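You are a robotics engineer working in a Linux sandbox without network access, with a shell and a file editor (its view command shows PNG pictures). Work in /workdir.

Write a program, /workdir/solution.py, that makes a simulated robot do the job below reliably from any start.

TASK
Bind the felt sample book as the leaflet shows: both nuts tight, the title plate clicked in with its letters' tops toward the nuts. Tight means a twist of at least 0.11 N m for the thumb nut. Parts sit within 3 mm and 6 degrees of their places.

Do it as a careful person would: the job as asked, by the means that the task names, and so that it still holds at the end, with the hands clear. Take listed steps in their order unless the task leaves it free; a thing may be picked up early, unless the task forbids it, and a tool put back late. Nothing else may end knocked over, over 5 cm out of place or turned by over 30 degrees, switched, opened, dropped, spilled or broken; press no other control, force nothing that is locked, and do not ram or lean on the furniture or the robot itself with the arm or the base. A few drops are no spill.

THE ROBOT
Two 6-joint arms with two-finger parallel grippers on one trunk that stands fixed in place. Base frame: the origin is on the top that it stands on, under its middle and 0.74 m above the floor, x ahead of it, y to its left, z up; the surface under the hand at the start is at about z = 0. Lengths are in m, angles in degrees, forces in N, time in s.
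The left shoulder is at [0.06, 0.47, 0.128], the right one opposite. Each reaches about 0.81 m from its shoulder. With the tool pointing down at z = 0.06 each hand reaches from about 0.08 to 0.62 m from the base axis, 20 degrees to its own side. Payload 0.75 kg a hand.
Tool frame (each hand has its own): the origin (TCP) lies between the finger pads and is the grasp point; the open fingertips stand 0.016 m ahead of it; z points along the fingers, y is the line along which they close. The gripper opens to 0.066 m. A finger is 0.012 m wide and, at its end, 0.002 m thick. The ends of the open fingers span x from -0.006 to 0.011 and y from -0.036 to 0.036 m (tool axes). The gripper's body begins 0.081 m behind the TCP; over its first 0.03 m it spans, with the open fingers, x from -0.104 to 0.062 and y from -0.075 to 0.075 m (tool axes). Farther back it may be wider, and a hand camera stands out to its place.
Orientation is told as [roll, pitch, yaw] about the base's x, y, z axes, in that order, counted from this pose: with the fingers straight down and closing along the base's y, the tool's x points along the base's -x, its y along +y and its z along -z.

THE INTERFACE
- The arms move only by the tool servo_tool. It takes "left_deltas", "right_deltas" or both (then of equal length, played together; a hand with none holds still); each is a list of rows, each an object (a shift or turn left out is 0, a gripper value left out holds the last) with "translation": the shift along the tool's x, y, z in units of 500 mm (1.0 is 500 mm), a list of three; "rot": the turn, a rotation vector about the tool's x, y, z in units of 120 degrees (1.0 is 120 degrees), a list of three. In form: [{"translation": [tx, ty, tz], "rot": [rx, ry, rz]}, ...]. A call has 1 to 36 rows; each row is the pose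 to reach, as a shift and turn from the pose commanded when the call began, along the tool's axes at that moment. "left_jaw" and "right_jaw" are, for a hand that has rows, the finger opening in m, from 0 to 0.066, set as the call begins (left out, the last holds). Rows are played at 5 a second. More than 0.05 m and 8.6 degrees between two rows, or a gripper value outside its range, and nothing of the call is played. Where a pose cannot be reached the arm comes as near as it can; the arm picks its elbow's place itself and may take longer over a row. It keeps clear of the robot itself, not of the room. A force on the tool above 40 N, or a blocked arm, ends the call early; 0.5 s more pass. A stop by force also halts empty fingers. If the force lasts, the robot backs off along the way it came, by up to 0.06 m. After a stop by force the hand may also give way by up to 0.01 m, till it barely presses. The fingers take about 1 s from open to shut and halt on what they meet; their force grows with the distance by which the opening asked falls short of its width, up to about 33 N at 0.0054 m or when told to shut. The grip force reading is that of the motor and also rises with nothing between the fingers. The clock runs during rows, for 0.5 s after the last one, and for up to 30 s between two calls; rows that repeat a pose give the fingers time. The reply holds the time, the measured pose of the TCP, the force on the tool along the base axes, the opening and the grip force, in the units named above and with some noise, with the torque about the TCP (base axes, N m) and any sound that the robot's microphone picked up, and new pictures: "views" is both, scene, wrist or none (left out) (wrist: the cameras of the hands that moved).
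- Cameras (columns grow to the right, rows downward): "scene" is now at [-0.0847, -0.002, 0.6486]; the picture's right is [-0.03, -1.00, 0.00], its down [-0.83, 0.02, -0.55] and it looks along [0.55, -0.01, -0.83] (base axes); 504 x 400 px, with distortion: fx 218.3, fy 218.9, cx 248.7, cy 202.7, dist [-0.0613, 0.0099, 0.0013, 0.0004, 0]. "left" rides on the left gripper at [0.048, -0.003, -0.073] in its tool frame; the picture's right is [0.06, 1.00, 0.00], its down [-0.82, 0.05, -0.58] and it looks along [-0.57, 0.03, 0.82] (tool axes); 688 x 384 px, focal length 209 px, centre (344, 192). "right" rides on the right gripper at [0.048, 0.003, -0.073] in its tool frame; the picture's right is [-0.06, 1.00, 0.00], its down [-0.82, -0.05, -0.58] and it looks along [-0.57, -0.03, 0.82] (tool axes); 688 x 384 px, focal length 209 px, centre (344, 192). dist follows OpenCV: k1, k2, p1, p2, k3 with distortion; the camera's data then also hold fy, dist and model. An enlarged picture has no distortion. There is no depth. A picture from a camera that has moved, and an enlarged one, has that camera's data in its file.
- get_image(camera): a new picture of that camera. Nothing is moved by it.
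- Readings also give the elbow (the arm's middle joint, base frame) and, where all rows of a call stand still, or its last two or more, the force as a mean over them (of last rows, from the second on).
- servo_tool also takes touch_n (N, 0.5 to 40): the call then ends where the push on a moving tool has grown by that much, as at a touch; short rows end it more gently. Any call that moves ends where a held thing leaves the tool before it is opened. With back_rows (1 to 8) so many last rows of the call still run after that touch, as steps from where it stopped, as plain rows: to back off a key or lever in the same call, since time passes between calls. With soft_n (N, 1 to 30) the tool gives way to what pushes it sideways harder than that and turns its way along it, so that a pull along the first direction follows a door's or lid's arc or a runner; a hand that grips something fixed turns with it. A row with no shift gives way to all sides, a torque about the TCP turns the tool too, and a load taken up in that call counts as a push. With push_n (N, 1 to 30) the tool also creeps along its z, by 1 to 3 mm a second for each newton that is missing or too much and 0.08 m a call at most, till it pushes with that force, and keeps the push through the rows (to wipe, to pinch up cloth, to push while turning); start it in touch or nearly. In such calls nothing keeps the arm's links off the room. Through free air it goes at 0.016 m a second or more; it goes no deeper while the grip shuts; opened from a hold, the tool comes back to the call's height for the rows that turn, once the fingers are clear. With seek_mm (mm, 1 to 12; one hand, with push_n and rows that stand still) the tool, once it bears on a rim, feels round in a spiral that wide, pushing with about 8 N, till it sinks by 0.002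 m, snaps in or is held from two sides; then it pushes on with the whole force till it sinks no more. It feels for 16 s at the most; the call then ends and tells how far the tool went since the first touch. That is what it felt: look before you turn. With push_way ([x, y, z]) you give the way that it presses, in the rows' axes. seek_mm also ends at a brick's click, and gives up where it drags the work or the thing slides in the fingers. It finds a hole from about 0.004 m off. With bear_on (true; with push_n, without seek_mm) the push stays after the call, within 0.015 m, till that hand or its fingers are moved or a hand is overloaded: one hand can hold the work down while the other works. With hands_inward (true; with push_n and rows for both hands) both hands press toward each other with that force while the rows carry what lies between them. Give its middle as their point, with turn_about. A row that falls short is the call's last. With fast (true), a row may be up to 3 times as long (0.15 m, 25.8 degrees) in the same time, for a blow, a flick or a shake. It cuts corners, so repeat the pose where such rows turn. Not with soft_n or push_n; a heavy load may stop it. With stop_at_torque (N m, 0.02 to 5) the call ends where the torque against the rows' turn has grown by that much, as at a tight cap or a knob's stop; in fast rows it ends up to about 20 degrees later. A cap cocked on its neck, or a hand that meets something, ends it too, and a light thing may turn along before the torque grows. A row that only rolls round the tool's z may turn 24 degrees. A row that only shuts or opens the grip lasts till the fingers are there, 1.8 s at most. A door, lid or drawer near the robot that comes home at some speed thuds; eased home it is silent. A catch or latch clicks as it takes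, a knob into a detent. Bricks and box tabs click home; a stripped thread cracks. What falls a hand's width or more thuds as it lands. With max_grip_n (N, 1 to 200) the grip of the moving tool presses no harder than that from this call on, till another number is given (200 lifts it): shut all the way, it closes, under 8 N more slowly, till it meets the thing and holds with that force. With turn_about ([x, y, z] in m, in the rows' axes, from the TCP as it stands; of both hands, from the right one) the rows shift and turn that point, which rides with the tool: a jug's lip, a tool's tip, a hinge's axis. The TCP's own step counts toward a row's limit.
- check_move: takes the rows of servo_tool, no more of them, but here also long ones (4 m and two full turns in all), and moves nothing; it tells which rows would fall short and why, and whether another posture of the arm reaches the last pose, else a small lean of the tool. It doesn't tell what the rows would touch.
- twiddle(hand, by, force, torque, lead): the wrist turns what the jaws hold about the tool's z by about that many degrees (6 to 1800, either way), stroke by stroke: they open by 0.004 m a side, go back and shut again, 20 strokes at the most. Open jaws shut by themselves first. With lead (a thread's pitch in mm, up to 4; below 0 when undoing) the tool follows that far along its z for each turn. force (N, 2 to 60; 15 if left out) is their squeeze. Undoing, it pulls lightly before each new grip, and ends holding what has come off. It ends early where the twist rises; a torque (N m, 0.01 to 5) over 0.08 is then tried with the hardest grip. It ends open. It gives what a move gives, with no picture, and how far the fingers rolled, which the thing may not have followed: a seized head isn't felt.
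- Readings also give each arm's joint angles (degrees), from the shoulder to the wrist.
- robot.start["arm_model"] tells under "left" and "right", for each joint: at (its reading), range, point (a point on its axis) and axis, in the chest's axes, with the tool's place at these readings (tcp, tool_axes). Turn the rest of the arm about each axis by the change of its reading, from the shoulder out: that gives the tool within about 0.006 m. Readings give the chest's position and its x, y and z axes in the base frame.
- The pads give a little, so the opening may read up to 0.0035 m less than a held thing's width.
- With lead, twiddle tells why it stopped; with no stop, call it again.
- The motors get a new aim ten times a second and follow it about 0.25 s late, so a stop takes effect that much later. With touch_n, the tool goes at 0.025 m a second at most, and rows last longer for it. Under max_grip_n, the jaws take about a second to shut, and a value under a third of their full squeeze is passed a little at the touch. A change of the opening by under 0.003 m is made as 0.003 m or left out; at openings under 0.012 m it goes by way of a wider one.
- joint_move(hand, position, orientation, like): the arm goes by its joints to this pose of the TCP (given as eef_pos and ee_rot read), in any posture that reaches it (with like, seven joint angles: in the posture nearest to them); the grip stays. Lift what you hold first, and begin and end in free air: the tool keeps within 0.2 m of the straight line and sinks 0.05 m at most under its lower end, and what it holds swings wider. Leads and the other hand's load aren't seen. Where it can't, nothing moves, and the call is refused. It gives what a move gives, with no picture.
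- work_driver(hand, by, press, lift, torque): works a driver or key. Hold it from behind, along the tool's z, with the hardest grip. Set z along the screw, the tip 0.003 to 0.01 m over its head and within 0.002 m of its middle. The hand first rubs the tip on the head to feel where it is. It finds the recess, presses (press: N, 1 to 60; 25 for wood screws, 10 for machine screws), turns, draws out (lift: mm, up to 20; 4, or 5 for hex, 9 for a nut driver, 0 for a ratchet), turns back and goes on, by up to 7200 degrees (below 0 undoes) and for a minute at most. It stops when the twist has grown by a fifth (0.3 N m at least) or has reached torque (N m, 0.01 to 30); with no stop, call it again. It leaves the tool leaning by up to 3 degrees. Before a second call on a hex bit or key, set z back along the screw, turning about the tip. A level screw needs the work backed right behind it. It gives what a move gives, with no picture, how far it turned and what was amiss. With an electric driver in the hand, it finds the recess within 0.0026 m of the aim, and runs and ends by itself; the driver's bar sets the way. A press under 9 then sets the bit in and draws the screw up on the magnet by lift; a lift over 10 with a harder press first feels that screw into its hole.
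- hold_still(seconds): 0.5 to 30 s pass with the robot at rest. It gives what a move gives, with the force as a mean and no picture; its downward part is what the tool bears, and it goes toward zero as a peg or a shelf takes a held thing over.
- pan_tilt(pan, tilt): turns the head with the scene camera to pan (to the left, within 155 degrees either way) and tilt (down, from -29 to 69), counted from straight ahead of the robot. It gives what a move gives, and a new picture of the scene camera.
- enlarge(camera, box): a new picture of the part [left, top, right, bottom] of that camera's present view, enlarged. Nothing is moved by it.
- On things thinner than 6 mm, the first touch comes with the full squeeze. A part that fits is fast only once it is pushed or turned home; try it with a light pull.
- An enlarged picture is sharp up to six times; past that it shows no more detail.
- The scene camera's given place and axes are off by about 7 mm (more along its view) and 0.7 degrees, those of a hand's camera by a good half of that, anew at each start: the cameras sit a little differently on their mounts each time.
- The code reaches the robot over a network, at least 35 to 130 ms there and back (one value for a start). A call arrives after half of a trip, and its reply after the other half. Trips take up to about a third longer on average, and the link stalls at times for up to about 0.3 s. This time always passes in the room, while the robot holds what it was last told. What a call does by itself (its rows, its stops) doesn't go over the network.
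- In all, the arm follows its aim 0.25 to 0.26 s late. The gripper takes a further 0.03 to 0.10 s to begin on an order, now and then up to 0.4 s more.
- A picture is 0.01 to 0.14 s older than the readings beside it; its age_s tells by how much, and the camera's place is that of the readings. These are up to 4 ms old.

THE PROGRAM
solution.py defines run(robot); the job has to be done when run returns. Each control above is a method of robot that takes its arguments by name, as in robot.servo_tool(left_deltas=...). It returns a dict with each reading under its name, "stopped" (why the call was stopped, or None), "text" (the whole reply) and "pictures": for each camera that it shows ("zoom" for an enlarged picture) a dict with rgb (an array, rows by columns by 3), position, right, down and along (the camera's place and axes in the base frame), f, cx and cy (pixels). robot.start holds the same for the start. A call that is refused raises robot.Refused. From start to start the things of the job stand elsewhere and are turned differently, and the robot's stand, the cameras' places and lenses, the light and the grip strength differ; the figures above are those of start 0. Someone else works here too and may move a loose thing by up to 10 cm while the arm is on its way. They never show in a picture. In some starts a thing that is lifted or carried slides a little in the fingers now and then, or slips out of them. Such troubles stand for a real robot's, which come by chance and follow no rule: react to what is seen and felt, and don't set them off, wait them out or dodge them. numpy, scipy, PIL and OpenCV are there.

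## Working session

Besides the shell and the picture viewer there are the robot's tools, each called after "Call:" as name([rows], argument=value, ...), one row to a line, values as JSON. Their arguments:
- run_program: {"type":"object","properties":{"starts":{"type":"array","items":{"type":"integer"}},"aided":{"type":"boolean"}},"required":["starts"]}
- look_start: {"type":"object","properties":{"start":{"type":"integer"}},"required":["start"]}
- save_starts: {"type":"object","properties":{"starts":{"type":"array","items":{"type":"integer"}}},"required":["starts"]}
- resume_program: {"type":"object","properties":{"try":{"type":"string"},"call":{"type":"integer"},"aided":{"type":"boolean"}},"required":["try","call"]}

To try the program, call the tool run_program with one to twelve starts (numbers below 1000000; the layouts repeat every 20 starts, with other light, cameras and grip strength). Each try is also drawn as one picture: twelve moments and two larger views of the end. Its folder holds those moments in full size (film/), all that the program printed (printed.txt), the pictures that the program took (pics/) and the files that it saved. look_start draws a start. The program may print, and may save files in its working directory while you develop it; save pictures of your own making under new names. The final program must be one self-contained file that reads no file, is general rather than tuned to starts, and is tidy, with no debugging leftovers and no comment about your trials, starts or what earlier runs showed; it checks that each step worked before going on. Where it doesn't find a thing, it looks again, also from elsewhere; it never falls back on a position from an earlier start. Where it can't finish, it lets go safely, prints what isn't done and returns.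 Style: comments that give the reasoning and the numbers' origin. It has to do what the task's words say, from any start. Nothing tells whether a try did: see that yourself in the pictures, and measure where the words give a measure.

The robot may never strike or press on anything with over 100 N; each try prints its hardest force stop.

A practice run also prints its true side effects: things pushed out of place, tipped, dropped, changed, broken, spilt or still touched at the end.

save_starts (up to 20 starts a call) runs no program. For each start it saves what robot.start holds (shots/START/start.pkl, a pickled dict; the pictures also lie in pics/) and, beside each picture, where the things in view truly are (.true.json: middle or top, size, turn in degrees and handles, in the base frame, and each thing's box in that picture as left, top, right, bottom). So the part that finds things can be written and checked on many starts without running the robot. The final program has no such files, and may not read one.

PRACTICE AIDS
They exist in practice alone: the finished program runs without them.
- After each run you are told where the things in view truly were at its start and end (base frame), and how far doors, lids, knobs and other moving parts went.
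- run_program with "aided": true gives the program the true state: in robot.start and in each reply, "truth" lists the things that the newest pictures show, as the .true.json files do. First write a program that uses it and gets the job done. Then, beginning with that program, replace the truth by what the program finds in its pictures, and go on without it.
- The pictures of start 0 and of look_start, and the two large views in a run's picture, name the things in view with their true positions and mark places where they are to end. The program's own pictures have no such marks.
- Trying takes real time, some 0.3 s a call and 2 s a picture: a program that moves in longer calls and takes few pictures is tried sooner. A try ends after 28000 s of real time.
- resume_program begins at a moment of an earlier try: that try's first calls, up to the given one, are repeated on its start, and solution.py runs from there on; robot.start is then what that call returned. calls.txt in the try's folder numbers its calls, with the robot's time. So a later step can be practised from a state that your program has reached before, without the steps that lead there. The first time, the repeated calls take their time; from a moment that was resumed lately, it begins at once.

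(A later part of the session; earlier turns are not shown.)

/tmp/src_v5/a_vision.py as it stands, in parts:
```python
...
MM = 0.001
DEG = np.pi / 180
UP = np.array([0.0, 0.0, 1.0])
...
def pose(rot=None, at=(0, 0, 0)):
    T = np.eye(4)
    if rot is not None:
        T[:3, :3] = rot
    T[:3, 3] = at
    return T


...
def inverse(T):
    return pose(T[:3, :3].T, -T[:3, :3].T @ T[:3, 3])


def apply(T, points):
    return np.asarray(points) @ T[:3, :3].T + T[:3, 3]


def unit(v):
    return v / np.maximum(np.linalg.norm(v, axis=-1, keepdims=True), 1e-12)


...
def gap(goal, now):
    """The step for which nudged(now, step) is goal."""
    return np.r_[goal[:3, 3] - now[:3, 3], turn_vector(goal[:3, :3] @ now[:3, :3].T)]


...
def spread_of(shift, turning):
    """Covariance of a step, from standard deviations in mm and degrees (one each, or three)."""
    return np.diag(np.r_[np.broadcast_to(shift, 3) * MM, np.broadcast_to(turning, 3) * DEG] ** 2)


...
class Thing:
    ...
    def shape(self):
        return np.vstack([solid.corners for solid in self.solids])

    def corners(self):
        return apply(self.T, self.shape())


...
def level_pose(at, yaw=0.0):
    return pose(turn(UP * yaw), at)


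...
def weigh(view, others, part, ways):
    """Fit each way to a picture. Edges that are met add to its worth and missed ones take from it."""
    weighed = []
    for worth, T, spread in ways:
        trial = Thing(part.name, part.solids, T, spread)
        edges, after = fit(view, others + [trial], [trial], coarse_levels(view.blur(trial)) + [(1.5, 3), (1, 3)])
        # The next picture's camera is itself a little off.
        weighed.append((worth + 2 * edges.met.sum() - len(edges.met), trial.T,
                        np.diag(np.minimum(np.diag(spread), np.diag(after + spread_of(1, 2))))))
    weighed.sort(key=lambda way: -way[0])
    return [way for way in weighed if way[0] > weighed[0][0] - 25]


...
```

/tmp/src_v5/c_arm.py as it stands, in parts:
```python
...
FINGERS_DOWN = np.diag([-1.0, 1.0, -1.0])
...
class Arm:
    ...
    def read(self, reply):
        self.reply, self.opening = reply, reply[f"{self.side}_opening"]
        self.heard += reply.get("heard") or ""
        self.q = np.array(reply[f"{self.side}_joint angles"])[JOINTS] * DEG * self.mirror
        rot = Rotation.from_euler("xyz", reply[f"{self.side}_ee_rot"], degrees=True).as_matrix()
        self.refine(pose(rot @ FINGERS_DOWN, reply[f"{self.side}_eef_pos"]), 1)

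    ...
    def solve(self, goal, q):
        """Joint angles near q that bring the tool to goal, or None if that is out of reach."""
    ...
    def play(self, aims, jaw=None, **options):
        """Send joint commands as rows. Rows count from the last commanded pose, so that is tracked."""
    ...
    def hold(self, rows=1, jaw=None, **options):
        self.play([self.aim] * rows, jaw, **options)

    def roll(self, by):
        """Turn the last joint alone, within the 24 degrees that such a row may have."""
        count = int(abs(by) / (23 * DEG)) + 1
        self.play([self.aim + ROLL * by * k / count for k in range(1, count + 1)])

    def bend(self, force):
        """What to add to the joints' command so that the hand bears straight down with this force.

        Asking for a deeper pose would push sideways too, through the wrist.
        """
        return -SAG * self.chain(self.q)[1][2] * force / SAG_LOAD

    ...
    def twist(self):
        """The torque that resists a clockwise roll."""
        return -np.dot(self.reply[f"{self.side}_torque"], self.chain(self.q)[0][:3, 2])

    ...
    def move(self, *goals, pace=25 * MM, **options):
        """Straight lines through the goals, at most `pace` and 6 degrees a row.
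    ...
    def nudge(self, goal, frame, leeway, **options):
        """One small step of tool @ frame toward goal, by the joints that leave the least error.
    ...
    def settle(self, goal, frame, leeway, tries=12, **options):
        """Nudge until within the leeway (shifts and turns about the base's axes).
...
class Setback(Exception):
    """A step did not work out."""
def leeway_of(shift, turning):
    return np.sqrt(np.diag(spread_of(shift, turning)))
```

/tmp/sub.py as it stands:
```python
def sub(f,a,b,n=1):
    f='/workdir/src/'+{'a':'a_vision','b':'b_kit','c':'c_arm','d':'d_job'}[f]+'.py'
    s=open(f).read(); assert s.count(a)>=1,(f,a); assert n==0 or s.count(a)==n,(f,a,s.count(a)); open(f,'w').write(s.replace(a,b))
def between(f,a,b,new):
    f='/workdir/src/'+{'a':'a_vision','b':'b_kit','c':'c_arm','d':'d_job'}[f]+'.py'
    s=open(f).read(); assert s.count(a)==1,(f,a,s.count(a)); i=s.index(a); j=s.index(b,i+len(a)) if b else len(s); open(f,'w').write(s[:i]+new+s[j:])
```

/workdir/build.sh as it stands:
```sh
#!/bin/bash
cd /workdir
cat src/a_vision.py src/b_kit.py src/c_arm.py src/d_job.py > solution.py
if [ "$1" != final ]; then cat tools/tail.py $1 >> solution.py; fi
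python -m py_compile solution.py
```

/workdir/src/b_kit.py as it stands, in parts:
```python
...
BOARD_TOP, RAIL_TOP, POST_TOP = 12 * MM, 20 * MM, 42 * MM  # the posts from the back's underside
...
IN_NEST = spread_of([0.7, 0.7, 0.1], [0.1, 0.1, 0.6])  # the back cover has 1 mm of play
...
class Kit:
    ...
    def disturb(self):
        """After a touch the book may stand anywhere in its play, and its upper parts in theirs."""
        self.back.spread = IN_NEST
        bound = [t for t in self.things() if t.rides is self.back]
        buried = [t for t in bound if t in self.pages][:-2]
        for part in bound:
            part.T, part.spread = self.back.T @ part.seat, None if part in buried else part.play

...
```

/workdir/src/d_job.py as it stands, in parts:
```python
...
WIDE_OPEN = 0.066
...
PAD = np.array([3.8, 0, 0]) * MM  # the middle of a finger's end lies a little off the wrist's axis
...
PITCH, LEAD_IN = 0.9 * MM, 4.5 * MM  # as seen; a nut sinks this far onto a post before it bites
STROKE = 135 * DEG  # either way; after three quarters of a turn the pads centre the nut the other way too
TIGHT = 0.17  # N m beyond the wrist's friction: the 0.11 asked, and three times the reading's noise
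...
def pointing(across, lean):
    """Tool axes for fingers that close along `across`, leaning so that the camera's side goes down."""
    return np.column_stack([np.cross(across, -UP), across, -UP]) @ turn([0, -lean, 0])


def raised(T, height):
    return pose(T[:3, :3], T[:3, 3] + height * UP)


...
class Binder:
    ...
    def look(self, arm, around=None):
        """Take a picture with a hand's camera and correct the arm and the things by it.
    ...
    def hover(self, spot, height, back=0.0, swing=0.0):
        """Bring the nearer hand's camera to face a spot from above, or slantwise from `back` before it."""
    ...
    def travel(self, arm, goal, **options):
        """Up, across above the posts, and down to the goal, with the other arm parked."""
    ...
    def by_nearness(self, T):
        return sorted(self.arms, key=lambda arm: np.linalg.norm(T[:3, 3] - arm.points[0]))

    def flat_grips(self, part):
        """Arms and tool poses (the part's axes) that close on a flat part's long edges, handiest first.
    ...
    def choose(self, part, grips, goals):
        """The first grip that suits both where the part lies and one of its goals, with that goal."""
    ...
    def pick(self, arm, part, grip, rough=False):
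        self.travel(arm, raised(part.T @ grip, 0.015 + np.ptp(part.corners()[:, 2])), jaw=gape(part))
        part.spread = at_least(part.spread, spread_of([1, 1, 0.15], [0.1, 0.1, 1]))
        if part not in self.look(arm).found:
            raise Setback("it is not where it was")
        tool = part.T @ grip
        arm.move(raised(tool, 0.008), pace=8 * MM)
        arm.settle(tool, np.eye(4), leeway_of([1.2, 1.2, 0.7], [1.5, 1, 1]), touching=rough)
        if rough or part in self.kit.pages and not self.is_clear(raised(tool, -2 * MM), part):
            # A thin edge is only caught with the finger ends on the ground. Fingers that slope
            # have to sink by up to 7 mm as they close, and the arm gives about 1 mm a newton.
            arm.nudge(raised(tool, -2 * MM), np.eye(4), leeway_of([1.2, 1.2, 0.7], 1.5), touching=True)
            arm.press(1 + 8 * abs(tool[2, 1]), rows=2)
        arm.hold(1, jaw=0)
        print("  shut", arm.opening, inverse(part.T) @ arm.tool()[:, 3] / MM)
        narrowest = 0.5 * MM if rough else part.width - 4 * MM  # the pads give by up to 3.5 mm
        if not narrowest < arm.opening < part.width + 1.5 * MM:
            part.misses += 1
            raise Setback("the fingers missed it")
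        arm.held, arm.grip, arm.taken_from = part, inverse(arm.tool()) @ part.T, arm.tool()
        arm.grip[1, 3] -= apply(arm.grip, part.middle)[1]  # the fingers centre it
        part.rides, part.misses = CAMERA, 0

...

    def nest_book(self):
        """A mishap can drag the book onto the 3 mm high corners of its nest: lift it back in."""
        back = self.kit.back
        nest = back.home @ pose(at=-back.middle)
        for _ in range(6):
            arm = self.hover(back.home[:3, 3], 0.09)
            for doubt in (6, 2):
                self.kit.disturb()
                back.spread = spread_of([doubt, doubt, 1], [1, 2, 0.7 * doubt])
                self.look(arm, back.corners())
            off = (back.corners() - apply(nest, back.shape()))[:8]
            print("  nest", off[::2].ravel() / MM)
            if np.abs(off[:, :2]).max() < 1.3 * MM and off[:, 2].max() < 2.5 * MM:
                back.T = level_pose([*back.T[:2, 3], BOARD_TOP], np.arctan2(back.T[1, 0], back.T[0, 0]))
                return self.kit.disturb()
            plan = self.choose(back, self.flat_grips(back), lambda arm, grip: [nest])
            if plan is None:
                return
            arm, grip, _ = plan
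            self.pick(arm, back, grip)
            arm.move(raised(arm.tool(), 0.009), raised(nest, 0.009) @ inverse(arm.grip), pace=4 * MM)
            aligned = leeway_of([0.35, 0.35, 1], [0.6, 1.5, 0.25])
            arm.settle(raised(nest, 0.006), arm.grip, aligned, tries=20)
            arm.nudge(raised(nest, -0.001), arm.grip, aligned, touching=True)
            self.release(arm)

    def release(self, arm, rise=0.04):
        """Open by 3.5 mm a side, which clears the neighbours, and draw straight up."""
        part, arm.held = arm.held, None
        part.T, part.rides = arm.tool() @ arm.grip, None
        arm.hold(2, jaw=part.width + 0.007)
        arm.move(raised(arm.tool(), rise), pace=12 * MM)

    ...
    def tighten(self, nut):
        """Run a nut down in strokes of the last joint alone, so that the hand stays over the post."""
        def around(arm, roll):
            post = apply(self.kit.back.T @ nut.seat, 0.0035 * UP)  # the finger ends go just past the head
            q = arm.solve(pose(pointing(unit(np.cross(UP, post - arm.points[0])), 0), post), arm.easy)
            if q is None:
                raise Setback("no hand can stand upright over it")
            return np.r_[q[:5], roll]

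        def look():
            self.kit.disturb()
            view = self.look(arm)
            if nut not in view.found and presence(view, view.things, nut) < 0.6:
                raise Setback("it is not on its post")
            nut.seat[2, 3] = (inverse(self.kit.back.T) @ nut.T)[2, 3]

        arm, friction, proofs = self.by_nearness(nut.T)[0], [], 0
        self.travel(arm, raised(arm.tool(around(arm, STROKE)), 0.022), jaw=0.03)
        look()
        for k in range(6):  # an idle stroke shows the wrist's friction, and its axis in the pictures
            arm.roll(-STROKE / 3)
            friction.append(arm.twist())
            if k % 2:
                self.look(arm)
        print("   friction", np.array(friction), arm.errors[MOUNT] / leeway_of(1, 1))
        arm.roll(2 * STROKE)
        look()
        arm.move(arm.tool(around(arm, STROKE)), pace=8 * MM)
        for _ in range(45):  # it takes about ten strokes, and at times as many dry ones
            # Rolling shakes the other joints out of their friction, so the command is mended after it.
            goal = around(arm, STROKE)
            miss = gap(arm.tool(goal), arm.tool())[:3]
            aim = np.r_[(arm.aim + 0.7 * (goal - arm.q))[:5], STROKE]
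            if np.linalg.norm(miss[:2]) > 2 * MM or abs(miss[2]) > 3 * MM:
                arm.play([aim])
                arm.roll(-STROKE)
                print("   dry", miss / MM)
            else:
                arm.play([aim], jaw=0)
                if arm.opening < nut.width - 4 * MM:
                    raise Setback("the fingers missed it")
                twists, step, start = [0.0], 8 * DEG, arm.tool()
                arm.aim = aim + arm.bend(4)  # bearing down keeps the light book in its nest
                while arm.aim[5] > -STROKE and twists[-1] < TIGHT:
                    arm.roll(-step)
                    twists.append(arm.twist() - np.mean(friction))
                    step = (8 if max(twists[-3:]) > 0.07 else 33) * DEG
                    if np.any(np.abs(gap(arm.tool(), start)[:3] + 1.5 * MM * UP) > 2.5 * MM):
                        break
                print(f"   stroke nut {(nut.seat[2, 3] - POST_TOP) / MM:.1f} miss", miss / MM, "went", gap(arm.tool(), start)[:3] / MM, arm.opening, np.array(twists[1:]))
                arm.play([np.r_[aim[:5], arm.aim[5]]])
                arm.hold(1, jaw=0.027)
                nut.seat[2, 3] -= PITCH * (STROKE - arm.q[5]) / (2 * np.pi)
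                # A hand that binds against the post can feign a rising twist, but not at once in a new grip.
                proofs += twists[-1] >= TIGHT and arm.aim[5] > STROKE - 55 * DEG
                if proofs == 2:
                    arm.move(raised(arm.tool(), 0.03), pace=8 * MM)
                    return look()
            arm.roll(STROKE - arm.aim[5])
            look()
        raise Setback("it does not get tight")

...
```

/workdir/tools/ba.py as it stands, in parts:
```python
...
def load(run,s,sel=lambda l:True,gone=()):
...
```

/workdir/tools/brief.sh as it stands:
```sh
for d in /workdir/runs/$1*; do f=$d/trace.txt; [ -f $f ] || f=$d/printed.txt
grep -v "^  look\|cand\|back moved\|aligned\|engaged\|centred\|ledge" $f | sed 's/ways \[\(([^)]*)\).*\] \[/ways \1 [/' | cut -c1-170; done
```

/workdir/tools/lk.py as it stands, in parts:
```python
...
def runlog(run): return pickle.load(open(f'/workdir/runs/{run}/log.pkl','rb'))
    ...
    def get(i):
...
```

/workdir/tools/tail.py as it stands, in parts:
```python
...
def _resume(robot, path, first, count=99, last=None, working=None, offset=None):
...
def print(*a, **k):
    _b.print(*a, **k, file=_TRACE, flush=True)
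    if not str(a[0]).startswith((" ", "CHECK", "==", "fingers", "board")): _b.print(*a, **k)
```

View /workdir/pics/m.png

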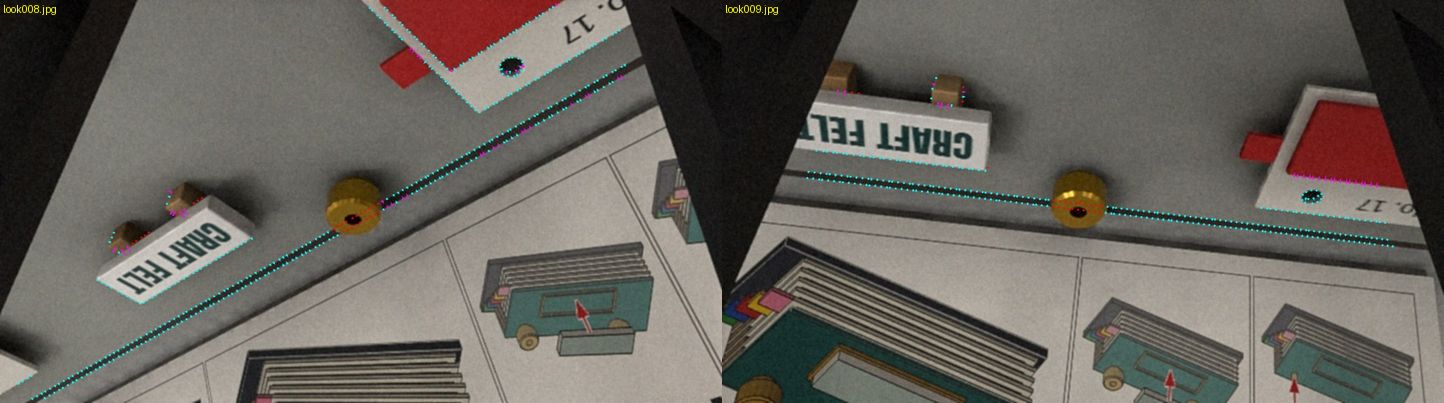

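```bash
cd /workdir && sed -n 1,22p runs/046_start43/printed.txt | cut -c1-150; sh tools/brief.sh 046_start18 | sed -n '/== thumb nut/,$p' | head -60
```

```text
board [ 0.36 -0.02  0.  ] [0. 0. 0.] 0.61365974
fingers 1.0 [ 44.46  -3.55 -87.28]
  look 0 call 8 left blur 27.2 met 0.99 of 602 back cover:38/40
  look 1 call 10 left blur 3.0 met 0.98 of 588 back cover:41/44
fingers 1.0 [ 51.87   7.25 -94.27]
  look 2 call 15 right blur 26.7 met 0.99 of 542 back cover:33/34
  look 3 call 17 right blur 3.5 met 0.98 of 582 back cover:39/41
  look 4 call 20 right blur 2.5 met 0.98 of 391 back cover:45/46
  candidate [374.75 -34.75  20.  ] 7.159413
  look 5 call 22 right blur 5.0 met 0.88 of 102 back cover:70/80
  ways [(106, 0)] [373.95 -36.27  13.09]
  look 6 call 24 right blur 1.3 met 0.98 of 428 back cover:51/52 thumb nut:32/32
  candidate [490.25  47.75  20.  ] 6.491749
  look 7 call 27 left blur 9.0 met 0.85 of 285 back cover:0/0 thumb nut:0/0
  ways [(28, 52), (28, 53), (14, 0), (10, 104), (10, 51), (8, 0), (4, 50), (4, 128)] [492.   40.3  18.8]
  look 8 call 29 left blur 5.2 met 0.92 of 441 back cover:0/0 thumb nut:0/0
  ways [(59, 0), (54, 0), (50, 56), (49, 53), (40, 52)] [486.54  46.07  13.1 ]
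  look 9 call 31 left blur 6.0 met 0.92 of 331 back cover:0/0 thumb nut:0/0
  ways [(101, 0), (100, 0)] [487.22  45.12  12.17]
== green leaf
  look 10 call 33 left blur 1.7 met 0.95 of 586 back cover:27/31 thumb nut:3/8 thumb nut:0/0
  shut 0.051 [ -17.52   -3.68    0.55 1000.  ]
== thumb nut
  shut 0.0168 [   2.1    -2.34    5.33 1000.  ]
   beside [  5.78 -11.11   6.65  -0.34  -0.08   0.11] [0.2, -0.6, -0.3]
   seen [-0.71  0.43 -2.87 -0.82 -0.58  0.54] [0.4, 0.7, -0.6]
  lies True 0.85 [-0.29  0.12  0.9  -0.56 -0.83  0.02]
CHECKPOINT 393 nut on
   friction [ 0.01 -0.03  0.02  0.01  0.02 -0.04] [ 0.63 -0.35 -0.07  0.1  -0.31 -0.03]
   stroke nut -2.3 miss [ 0.69 -0.48  0.39] went [ 0.79  0.09 -1.19] 0.0156 [0.02 0.02 0.04 0.06 0.   0.02 0.05 0.06 0.03]
   stroke nut -2.7 miss [ 1.07 -0.86 -0.38] went [ 1.8   1.27 -0.79] 0.0156 [ 0.06  0.02  0.01  0.06  0.01 -0.    0.03  0.04  0.05]
   stroke nut -3.3 miss [-0.04  0.09 -0.87] went [ 0.7   2.83 -0.06] 0.0156 [0.02 0.03 0.03 0.05]
   stroke nut -3.6 miss [ 0.91  0.38 -1.55] went [2.11 3.51 0.06] 0.0157 [0.03 0.05 0.02 0.05]
   stroke nut -4.0 miss [ 0.17 -0.57 -2.52] went [ 0.41  2.51 -0.24] 0.0168 [ 0.02  0.03 -0.    0.02 -0.02]
   stroke nut -4.5 miss [-0.55  0.71 -2.57] went [-3.76 -0.53 -0.42] 0.0152 [0.02 0.06]
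   dry [ 1.16  1.75 -1.97]
   stroke nut -4.7 miss [-0.45  0.61 -1.14] went [-0.87  3.62 -0.74] 0.0157 [0.04 0.07 0.06 0.04]
   stroke nut -5.3 miss [-0.27 -0.8  -0.04] went [ 0.81  0.67 -1.07] 0.0168 [0.03 0.01 0.04 0.06 0.06 0.03 0.04 0.02 0.02]
   stroke nut -5.6 miss [-0.41 -0.27  0.81] went [ 0.24  2.54 -0.58] 0.0168 [ 0.05 -0.02  0.04  0.07  0.05  0.08  0.05  0.06  0.04 -0.  ]
   stroke nut -6.2 miss [ 0.86 -0.22  0.75] went [ 1.13  1.11 -0.82] 0.0167 [ 0.05 -0.01  0.05  0.02  0.06  0.01  0.04  0.03  0.01]
   stroke nut -7.1 miss [-0.52 -0.67  0.52] went [ 0.16  0.56 -0.69] 0.0166 [ 0.01  0.05  0.04 -0.01  0.03 -0.02  0.07  0.02  0.  ]
   stroke nut -7.5 miss [-0.62  0.07  0.34] went [-0.29  3.11 -0.22] 0.0157 [ 0.06 -0.    0.07  0.04]
   stroke nut -7.8 miss [ 0.63  0.17 -0.06] went [ 0.95  1.56 -0.59] 0.0157 [ 0.05  0.03 -0.03  0.16  0.21]
   stroke nut -7.8 miss [-0.58 -0.1  -0.16] went [-5.72 -3.04 -0.  ] 0.0111 [-0.06  0.04]
   dry [2.41 1.11 1.02]
   stroke nut -7.2 miss [1.14 0.12 0.3 ] went [-2.74 -1.93  0.46] 0.0157 [ 0.08 -0.02  0.11]
  STOPPED 581 servo_tool stopped in row 2 (left hand): the held thing left the tool; the commanded pose is now the measured one
thumb nut: stopped in row 2 (left hand): the held thing left the tool; the commanded pose is now the measured one
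  nest [ 1.28  0.85 -0.22  1.18  0.85  0.25  1.28  0.89 -0.03  1.18  0.89  0.44]
  lies True 0.90 [-0.19  0.03 -0.55 -0.15 -0.53  0.01]
CHECKPOINT 588 nut on
   friction [-0.04 -0.   -0.06 -0.02  0.02 -0.05] [ 0.65 -0.28 -0.07  0.12 -0.31 -0.04]
   dry [-0.57  1.02 -4.96]
   dry [ 0.32  0.59 -6.22]
   dry [-0.23  0.51 -3.  ]
   stroke nut -7.3 miss [-0.03 -0.07 -0.62] went [-6.92 -4.55 -0.74] 0.0107 [-0.08  0.02]
   stroke nut -7.6 miss [0.04 0.58 0.2 ] went [-7.28 -4.69 -0.21] 0.0086 [-0.01  0.29]
   stroke nut -7.5 miss [-0.83 -0.09  0.67] went [-2.54 -1.52 -0.33] 0.0157 [0.12 0.02 0.13 0.2 ]
CHECKPOINT 637 thumb nut
== thumb nut
  shut 0.0165 [   2.5    -3.25    5.33 1000.  ]
   beside [  5.16 -11.31   7.5    0.02  -0.5    0.17] [-1.4, 4.8, -2.9]
   beside [  6.58 -12.14  12.1    1.65   0.88   0.15] [-3.3, 5.9, -2.0]
   seen [ 0.34 -1.33 -2.12 -0.4   0.54 11.9 ] [2.2, -1.7, -1.0]
  lies True 0.87 [-0.02  0.03  0.21 -0.13 -0.12 -0.01]
CHECKPOINT 696 nut on
   friction [ 0.03 -0.01 -0.02 -0.01  0.03  0.  ] [ 0.62 -0.27 -0.06  0.12 -0.31 -0.04]
   stroke nut -3.9 miss [-1.22 -0.36 -2.99] went [-0.66 -0.56 -0.75] 0.0167 [ 0.04  0.06  0.01  0.04 -0.02  0.01 -0.03  0.05  0.01]
   dry [ 0.63 -0.47 -4.13]
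   dry [-0.1  -0.26 -5.7 ]
   stroke nut -4.9 miss [-0.5   0.97 -1.99] went [-1.04  2.66 -0.23] 0.0157 [0.03 0.03 0.03 0.04]
   stroke nut -4.9 miss [ 1.12 -0.11 -1.35] went [ 0.46  3.24 -0.6 ] 0.0156 [0.03 0.03 0.01 0.04 0.05]
   stroke nut -5.2 miss [-0.48 -0.03 -0.01] went [ 0.76  1.02 -0.76] 0.0156 [ 0.03  0.05 -0.02  0.05  0.01  0.01  0.02 -0.01 -0.01]
   stroke nut -5.6 miss [ 0.58 -0.12  2.39] went [ 0.93  1.36 -0.46] 0.0156 [ 0.02  0.02  0.02  0.01  0.01  0.02 -0.    0.01  0.02]
   stroke nut -6.6 miss [-0.98  1.03  1.44] went [-0.26  2.7  -0.11] 0.0156 [ 0.06 -0.    0.01  0.04  0.01]
   stroke nut -6.9 miss [ 0.76 -1.42  2.99] went [-0.06 -0.96  0.17] 0.0156 [0.06 0.02 0.07 0.04 0.01 0.02 0.02 0.02 0.  ]
   stroke nut -7.3 miss [0.03 0.22 0.97] went [ 0.38  0.27 -0.74] 0.0156 [0.03 0.02 0.02 0.02 0.02 0.01 0.04 0.02 0.05]
   stroke nut -8.0 miss [-0.8   0.2  -1.34] went [-0.38  1.06 -0.53] 0.0156 [0.04 0.03 0.01 0.04 0.   0.   0.01 0.01 0.03]
   stroke nut -8.5 miss [-0.91  1.13 -2.8 ] went [-0.18  2.93 -0.46] 0.0156 [0.03 0.03 0.02 0.03 0.02]
   stroke nut -8.7 miss [ 1.41 -1.06 -2.73] went [ 0.27 -0.2  -0.28] 0.0157 [0.05 0.11 0.17 0.21]
   stroke nut -8.9 miss [-0.38  1.11 -2.44] went [-0.34  0.36 -0.15] 0.0157 [0.12 0.2 ]
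   stroke nut -8.5 miss [ 0.64  0.2  -1.57] went [-6.78 -4.14 -1.74] 0.0108 [0.06 0.17]
```

```bash
cd /workdir && cat > /tmp/e.py <<'E'
exec(open('/tmp/sub.py').read())
between('d','    def nest_book(self):','    def release(self','''    def book_shows(self, arm, spread):
        """Whether a picture finds the back cover, or what is bound to it, within this spread."""
        back = self.kit.back
        self.kit.disturb()
        back.spread = spread
        return any(back in (thing, thing.rides) for thing in self.look(arm, back.corners()).found)

    def nest_book(self):
        """A mishap can drag the book onto the 3 mm high corners of its nest: lift it back in."""
        back = self.kit.back
        nest = back.home @ pose(at=-back.middle)
        for _ in range(6):
            arm, back.T = self.hover(back.home[:3, 3], 0.09), nest
            if self.book_shows(arm, IN_NEST):
                return
            shows = [self.book_shows(arm, spread_of([doubt, doubt, 1], [1, 2, 0.7 * doubt])) for doubt in (7, 2)]
            back.T = level_pose([*back.T[:2, 3], BOARD_TOP], np.arctan2(back.T[1, 0], back.T[0, 0]))
            print("  nest", shows, (back.corners() - apply(nest, back.shape()))[:8:2].ravel() / MM)
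            if not shows[-1]:
                back.T = nest
            self.kit.disturb()
            plan = self.choose(back, self.flat_grips(back), lambda arm, grip: [nest])
            if plan is None or np.abs(back.corners() - apply(nest, back.shape())).max() < 2 * MM:
                return
            arm, grip, _ = plan
            self.travel(arm, raised(back.T @ grip, 0.045), jaw=WIDE_OPEN)
            self.close_on(arm, back, grip)
            arm.move(raised(arm.tool(), 0.009), raised(nest, 0.009) @ inverse(arm.grip), pace=4 * MM)
            aligned = leeway_of([0.35, 0.35, 1], [0.6, 1.5, 0.25])
            arm.settle(raised(nest, 0.006), arm.grip, aligned, tries=20)
            arm.nudge(raised(nest, -0.001), arm.grip, aligned, touching=True)
            self.release(arm)

''')
sub('d','''            raise Setback("it is not where it was")
        tool = part.T @ grip
''','''            raise Setback("it is not where it was")
        self.close_on(arm, part, grip, rough)

    def close_on(self, arm, part, grip, rough=False):
        tool = part.T @ grip
''')
sub('a','''way[0] > weighed[0][0] - 25]''','''way[0] > weighed[0][0] - 35]''')
sub('d','''        def around(arm, roll):
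            post = apply(self.kit.back.T @ nut.seat, 0.0035 * UP)  # the finger ends go just past the head
            q = arm.solve(pose(pointing(unit(np.cross(UP, post - arm.points[0])), 0), post), arm.easy)
            if q is None:
                raise Setback("no hand can stand upright over it")
            return np.r_[q[:5], roll]
''','''        def around(aside=0):
            post = apply(self.kit.back.T @ nut.seat, 0.0035 * UP) + aside  # the finger ends go just past the head
            q = arm.solve(pose(pointing(unit(np.cross(UP, post - arm.points[0])), 0), post), arm.easy)
            if q is None:
                raise Setback("no hand can stand upright over it")
            return np.r_[q[:5], STROKE]
''')
sub('d','''        arm, friction, proofs = self.by_nearness(nut.T)[0], [], 0
        self.travel(arm, raised(arm.tool(around(arm, STROKE)), 0.022), jaw=0.03)''','''        arm, friction, snug, proofs = self.by_nearness(nut.T)[0], [], False, 0
        self.travel(arm, raised(arm.tool(around()), 0.022), jaw=0.03)''')
sub('d','''        arm.move(arm.tool(around(arm, STROKE)), pace=8 * MM)''','''        arm.move(arm.tool(around()), pace=8 * MM)''')
sub('d','''            goal = around(arm, STROKE)
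''','''            # A snug nut could slip off the pads' edge, so it is then taken nearer to their middle.
            goal = around(-0.5 * snug * arm.tool()[:3, :3] @ PAD)
''')
between('d','                twists, step, start = [0.0], 8 * DEG, arm.tool()','                if proofs == 2:','''                twists, step, start, steady = [0.0], 8 * DEG, arm.tool(), True
                arm.aim = aim + arm.bend(4)  # bearing down keeps the light book in its nest
                while arm.aim[5] > -STROKE and twists[-1] < TIGHT and steady:
                    arm.roll(-step)
                    twists.append(arm.twist() - np.mean(friction))
                    step = (8 if max(twists[-3:]) > 0.07 else 33) * DEG
                    steady = np.all(np.abs(gap(arm.tool(), start)[:3] + 1.5 * MM * UP) < 2.5 * MM)
                snug = twists[-1] >= TIGHT or snug and arm.aim[5] > STROKE - 55 * DEG
                # A hand that binds against the post can feign a rising twist, but not at once in a new grip.
                proofs += twists[-1] >= TIGHT and arm.aim[5] > STROKE - 55 * DEG and arm.opening > nut.width - 4 * MM
                print(f"   stroke nut {(nut.seat[2, 3] - POST_TOP) / MM:.1f} miss", miss / MM, "went", gap(arm.tool(), start)[:3] / MM, arm.opening, np.array(twists[1:]))
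                arm.play([np.r_[aim[:5], arm.aim[5]]])
                arm.hold(1, jaw=0.027)
                nut.seat[2, 3] -= PITCH * (STROKE - arm.q[5]) / (2 * np.pi)
''')
E
python /tmp/e.py; grep -n "CHECKPOINT" runs/046_start70/printed.txt | sed -n 12,15p; cat > /tmp/x70.py <<'E'
def _run(robot):
    _resume(robot, '046_start70/state0468.pkl', 12, 2, last=(355,-123,13), working='right', offset=497)
E
sed -n 492,499p runs/046_start70/calls.txt; ./build.sh /tmp/x70.py
```

```text
212:CHECKPOINT 309 nut on
245:CHECKPOINT 468 thumb nut
277:CHECKPOINT 522 nut on
292:CHECKPOINT 558 nut on
492 655.7 s servo_tool
493 656.8 s servo_tool
494 659.2 s servo_tool
495 660.1 s servo_tool
496 661.2 s servo_tool
497 663.0 s servo_tool
498 667.4 s servo_tool
499 667.4 s get_image
```

Call:
resume_program(try="046_start70", call=497)

```text
start 70: the program ran to its end; ended at 1004 s after 229 calls; force stops 0; side effects: none; picture: runs/047_start70/film.png
truly, at the start (base frame, m): green sample leaf middle [0.275, 0.214, 0.022], turned -90.0 degrees; spacer strip middle [0.275, 0.375, 0.022], turned -90.0 degrees; blue sample leaf middle [0.455, -0.136, 0.022], turned -90.0 degrees; spacer strip middle [0.365, 0.375, 0.022], turned -90.0 degrees; red sample leaf middle [0.455, 0.214, 0.022], turned -90.0 degrees; spacer strip middle [0.455, 0.375, 0.022], turned -90.0 degrees; yellow sample leaf middle [0.275, -0.136, 0.022], turned -90.0 degrees; spacer strip middle [0.275, -0.295, 0.022], turned -90.0 degrees; pink sample leaf middle [0.365, 0.214, 0.022], turned -90.0 degrees; spacer strip middle [0.365, -0.295, 0.022], turned -90.0 degrees; front cover middle [0.365, -0.131, 0.023], turned -90.0 degrees; thumb nut middle [0.524, -0.004, 0.011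], turned 2.0 degrees; thumb nut middle [0.397, 0.106, 0.019], turned 6.0 degrees; title plate middle [0.465, 0.04, 0.023], turned -90.0 degrees; back cover middle [0.305, 0.04, 0.033], turned -90.0 degrees; sample book kit board middle [0.365, 0.04, 0.01], turned -90.0 degrees
truly, at the end (base frame, m): green sample leaf middle [0.305, 0.039, 0.019], turned -91.0 degrees; spacer strip middle [0.323, 0.04, 0.02], turned -91.0 degrees; blue sample leaf middle [0.305, 0.039, 0.024], turned -91.0 degrees; spacer strip middle [0.323, 0.039, 0.025], turned -90.0 degrees; red sample leaf middle [0.305, 0.038, 0.029], turned -91.0 degrees; spacer strip middle [0.323, 0.039, 0.03], turned -91.0 degrees; yellow sample leaf middle [0.305, 0.038, 0.034], turned -91.0 degrees; spacer strip middle [0.324, 0.039, 0.035], turned -91.0 degrees; pink sample leaf middle [0.304, 0.038, 0.039], turned -91.0 degrees; spacer strip middle [0.322, 0.039, 0.04], turned -91.0 degrees; front cover middle [0.305, 0.043, 0.044], turned -90.0 degrees; thumb nut middle [0.335, -0.147, 0.019], turned 73.0 degrees; thumb nut middle [0.323, 0.08, 0.051], turned -31.0 degrees; title plate middle [0.465, 0.04, 0.023], turned -90.0 degrees; sample book kit board middle [0.365, 0.04, 0.01], turned -90.0 degrees; back cover middle [0.305, 0.04, 0.033], turned -90.0 degrees
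thumb nut: it lay tipped and has been turned
thumb nut: it lay tipped and has been turned
thumb nut: it lay tipped and has been turned
thumb nut: it lay tipped and has been turned
thumb nut: row 4 steps farther than a row can; nothing moved
thumb nut: it lay tipped and has been turned
thumb nut: it lay tipped and has been turned
thumb nut: row 4 steps farther than a row can; nothing moved
thumb nut: it lay tipped and has been turned
thumb nut: it lay tipped and has been turned
thumb nut: the right arm cannot reach [ 0.35 -0.13  0.09]
thumb nut: the right arm cannot reach [ 0.35 -0.13  0.09]
Traceback (most recent call last):
  File "solution.py", line 1785, in run
    _run(_Logged(robot))
    ~~~~^^^^^^^^^^^^^^^^
  File "solution.py", line 1813, in _run
    _resume(robot, '046_start70/state0468.pkl', 12, 2, last=(355,-123,13), working='right', offset=497)
    ~~~~~~~^^^^^^^^^^^^^^^^^^^^^^^^^^^^^^^^^^^^^^^^^^^^^^^^^^^^^^^^^^^^^^^^^^^^^^^^^^^^^^^^^^^^^^^^^^^^
  File "solution.py", line 1805, in _resume
    print("==", part.name); b.persist(step, part); b.checkpoint(part.name)
                            ~~~~~~~~~^^^^^^^^^^^^
  File "solution.py", line 1702, in persist
    raise Setback(f"the {part.name} could not be put in place")
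<run_path>.Setback: the thumb nut could not be put in place

real 252 cpu 48
```

```bash
cd /workdir && sh tools/brief.sh 047
```

```text
== thumb nut
  ways (103, 179) [ 354.38 -122.78   26.27]
  ways (159, 179) [ 353.98 -123.34   26.21]
  shut 0.0158 [   1.75   -3.39    9.67 1000.  ]
thumb nut: it lay tipped and has been turned
  ways (95, 179) [ 339.57 -139.91   26.23]
  ways (161, 179) [ 339.32 -140.48   26.15]
  shut 0.0158 [   3.27   -3.87    9.92 1000.  ]
thumb nut: it lay tipped and has been turned
  ways (96, 179) [ 339.61 -139.44   26.23]
  ways (157, 179) [ 339.43 -140.     26.13]
  shut 0.0158 [   3.37   -3.45    9.82 1000.  ]
thumb nut: it lay tipped and has been turned
  ways (101, 179) [ 339.79 -139.38   26.24]
  ways (157, 179) [ 339.47 -139.95   26.17]
  shut 0.0167 [   4.7     0.48    9.2  1000.  ]
thumb nut: it lay tipped and has been turned
  ways (114, 179) [ 339.39 -139.17   26.23]
  ways (180, 179) [ 339.07 -139.72   26.14]
  shut 0.0158 [   3.94   -3.71    9.39 1000.  ]
thumb nut: row 4 steps farther than a row can; nothing moved
  ways (103, 0) [ 337.46 -142.44   12.82]
  ways (160, 179) [ 337.64 -142.51   26.15]
  shut 0.0158 [   3.14   -3.42    9.92 1000.  ]
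thumb nut: it lay tipped and has been turned
  ways (109, 179) [ 339.52 -138.98   26.2 ]
  ways (168, 179) [ 339.33 -139.5    26.13]
  shut 0.0158 [   2.97   -3.05    9.47 1000.  ]
thumb nut: it lay tipped and has been turned
  ways (108, 179) [ 339.5  -140.3    26.23]
  ways (175, 179) [ 339.28 -140.84   26.15]
  shut 0.0158 [   3.71   -3.09   10.66 1000.  ]
thumb nut: row 4 steps farther than a row can; nothing moved
  ways (115, 179) [ 340.35 -141.21   26.23]
  ways (178, 179) [ 340.1  -141.78   26.14]
  shut 0.0158 [   3.97   -4.38    9.97 1000.  ]
thumb nut: it lay tipped and has been turned
  ways (113, 179) [ 339.67 -139.5    26.25]
  ways (179, 179) [ 339.34 -140.1    26.18]
  shut 0.0158 [   2.68   -3.02    9.55 1000.  ]
thumb nut: it lay tipped and has been turned
thumb nut: the right arm cannot reach [ 0.35 -0.13  0.09]
thumb nut: the right arm cannot reach [ 0.35 -0.13  0.09]
Traceback (most recent call last):
  File "solution.py", line 1785, in run
    _run(_Logged(robot))
    ~~~~^^^^^^^^^^^^^^^^
  File "solution.py", line 1813, in _run
    _resume(robot, '046_start70/state0468.pkl', 12, 2, last=(355,-123,13), working='right', offset=497)
    ~~~~~~~^^^^^^^^^^^^^^^^^^^^^^^^^^^^^^^^^^^^^^^^^^^^^^^^^^^^^^^^^^^^^^^^^^^^^^^^^^^^^^^^^^^^^^^^^^^^
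  File "solution.py", line 1805, in _resume
    print("==", part.name); b.persist(step, part); b.checkpoint(part.name)
                            ~~~~~~~~~^^^^^^^^^^^^
  File "solution.py", line 1702, in persist
    raise Setback(f"the {part.name} could not be put in place")
<run_path>.Setback: the thumb nut could not be put in place

real 252 cpu 48
```

```bash
cd /workdir && cat > /tmp/q.py <<'E'
exec(open('/workdir/tools/lk.py').read())
L=runlog('047_start70')['log']
for i,e in enumerate(L):
    if e and i<560:
        n,k,r=e
        if n=='servo_tool':
            R=Rotation.from_euler('xyz',r['right_ee_rot'],degrees=True).as_matrix()@FINGERS_DOWN
            if i>503: print(i+1,len(k.get('right_deltas',[])),k.get('right_jaw'),np.array(r['right_eef_pos'])*1e3,R[2],r['right_opening'],r['right_force'],np.array(r['right_joint angles']))
E
python /tmp/q.py | head -24; python - <<'E'
import pickle
m=pickle.load(open('/workdir/shots/10/start.pkl','rb'))['arm_model']['right']; print(m['range'])
E
```

```text
506 10 0.032 [ 347.8 -130.8   58.5] [-0.34 -0.04 -0.94] 0.0319 [0.8, -0.3, -0.9] [ 50.4  12.7   0.  109.7  -2.5  37.9  -1. ]
508 5 None [ 348.2 -130.6   38.3] [-0.34 -0.04 -0.94] 0.0319 [0.1, -0.6, -1.6] [ 50.4  14.9   0.  111.1  -2.8  34.2  -0.7]
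509 3 None [ 347.8 -129.7   31.4] [-0.33 -0.04 -0.94] 0.0319 [-0.2, -0.3, -0.6] [ 50.4  15.9   0.  111.1  -2.4  33.6  -0.9]
510 3 None [ 346.3 -130.8   30.8] [-0.32 -0.04 -0.95] 0.0319 [0.1, 0.1, -0.7] [ 50.4  15.9   0.  111.1  -2.2  34.2  -1.6]
511 3 None [ 347.7 -131.    31.2] [-0.33 -0.04 -0.94] 0.0319 [2.2, 1.2, 0.2] [ 50.4  15.9   0.  111.1  -2.7  34.   -1.1]
512 3 None [ 346.8 -130.4   31.2] [-0.33 -0.04 -0.94] 0.0319 [0.8, 0.4, -0.1] [ 50.4  15.9   0.  111.   -2.2  34.   -1.3]
513 3 None [ 347.9 -129.8   31. ] [-0.33 -0.04 -0.94] 0.0319 [-0.8, 0.1, -0.7] [ 50.5  15.9   0.  111.3  -2.9  33.3  -0.7]
514 3 None [ 347.  -130.9   30.6] [-0.33 -0.04 -0.94] 0.0319 [-0.1, -0.5, -1.4] [ 50.5  15.9   0.  111.3  -2.8  33.6  -0.8]
515 1 0.0 [ 346.4 -130.4   30.5] [-0.33 -0.04 -0.94] 0.0158 [-0.3, 0.1, 0.1] [ 50.4  15.9   0.  111.3  -2.2  33.6  -1.3]
516 15 None [ 349.2 -133.5   40.5] [ 0.58 -0.04 -0.81] 0.0158 [-6.0, -7.3, 0.1] [ 50.5  50.2   0.   53.6  -2.8 111.9  -0.9]
517 4 None [ 348.8 -134.3   31.4] [ 0.59 -0.04 -0.81] 0.0158 [3.7, 4.2, 1.8] [ 50.5  50.9   0.   54.2  -2.8 110.9  -1. ]
518 2 0.025 [ 348.7 -134.3   31.4] [ 0.59 -0.04 -0.81] 0.0249 [2.1, 4.5, 1.2] [ 50.5  50.9   0.   54.2  -2.8 110.9  -1. ]
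519 6 None [ 347.6 -134.4   68.8] [ 0.59 -0.04 -0.81] 0.0249 [-3.5, -3.2, -0.7] [ 50.5  48.7   0.   51.3  -2.8 116.3  -1.1]
520 2 None [ 348.  -134.3   69.9] [ 0.59 -0.04 -0.81] 0.0249 [-4.7, -5.5, -1.7] [ 50.5  48.7   0.   51.   -2.8 116.6  -1.1]
521 2 0.0339 [ 348.1 -134.3   70. ] [ 0.59 -0.04 -0.81] 0.0339 [-1.2, -1.7, -1.3] [ 50.5  48.7   0.   51.   -2.9 116.6  -1.1]
522 6 None [ 347.7 -133.8   95.9] [ 0.59 -0.04 -0.8 ] 0.0339 [6.6, 8.9, 0.5] [ 50.5  47.9   0.   47.6  -2.9 121.   -1.2]
523 8 0.066 [ 346.7 -135.6  157. ] [ 0.   -0.05 -1.  ] 0.0658 [-0.6, -0.9, -1.6] [50.6 16.7  0.  81.3 -2.7 82.  -0.5]
525 5 0.066 [ 336.3 -147.8   95.7] [ 0.   -0.05 -1.  ] 0.0658 [0.3, 1.6, -0.8] [50.6 16.6  0.  93.5 -2.7 70.  -0.6]
527 8 0.066 [ 254.3 -246.9   97.2] [-0.   -0.04 -1.  ] 0.0658 [-0.4, 0.7, -1.2] [ 50.6  -6.1   0.  123.   -2.7  62.9  -0.4]
529 10 0.032 [ 332.8 -148.3   58.9] [-0.33 -0.04 -0.94] 0.0319 [-0.7, -0.8, -2.2] [ 50.5   9.1   0.  114.9  -2.9  36.4  -0.3]
531 5 None [ 333.  -147.5   37.7] [-0.34 -0.04 -0.94] 0.0319 [-0.4, -0.4, -1.5] [ 50.5  11.5   0.  116.4  -3.   32.2  -0.7]
532 3 None [ 332.4 -147.    29.9] [-0.33 -0.04 -0.94] 0.0319 [0.1, -0.2, -2.3] [ 50.5  12.6   0.  116.4  -2.6  31.8  -0.9]
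533 1 0.0 [ 332.8 -147.2   30.1] [-0.33 -0.04 -0.94] 0.0158 [-0.3, 0.3, 0.0] [ 50.5  12.6   0.  116.4  -2.8  31.8  -0.4]
534 15 None [ 349.8 -133.3   37. ] [ 0.58 -0.04 -0.81] 0.0158 [0.5, 0.0, -0.5] [ 50.5  50.7   0.   53.4  -2.9 111.7  -0.7]
[[-175.0, 175.0], [-104.0, 70.0], [0.0, 0.0], [2.0, 178.0], [-175.0, 175.0], [-105.0, 126.0], [-175.0, 175.0]]
```

```bash
cd /workdir; ls; wc -l src/* tools/*; cat build.sh
```

```text
__pycache__
build.sh
pics
runs
shots
solution.py
src
start0
tools
   531 src/a_vision.py
   189 src/b_kit.py
   273 src/c_arm.py
   731 src/d_job.py
     0 tools/P.json
   301 tools/a_vision_old.py
    81 tools/ba.py
     2 tools/brief.sh
    30 tools/dev.py
    57 tools/fing.py
    79 tools/geom0.py
    27 tools/kin0.py
    78 tools/lk.py
    15 tools/mont.py
    19 tools/plot.py
     8 tools/rect.py
    17 tools/sabotage.py
    12 tools/summ.py
    17 tools/summ2.py
    19 tools/t1.py
    13 tools/t10.py
     8 tools/t11.py
    34 tools/t12.py
    15 tools/t13.py
    15 tools/t2.py
    29 tools/t3.py
    12 tools/t4.py
    22 tools/t5.py
    13 tools/t6.py
    14 tools/t7.py
    11 tools/t8.py
     7 tools/t9.py
    87 tools/tail.py
  2766 total
#!/bin/bash
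cd /workdir
cat src/a_vision.py src/b_kit.py src/c_arm.py src/d_job.py > solution.py
if [ "$1" != final ]; then cat tools/tail.py $1 >> solution.py; fi
python -m py_compile solution.py
```

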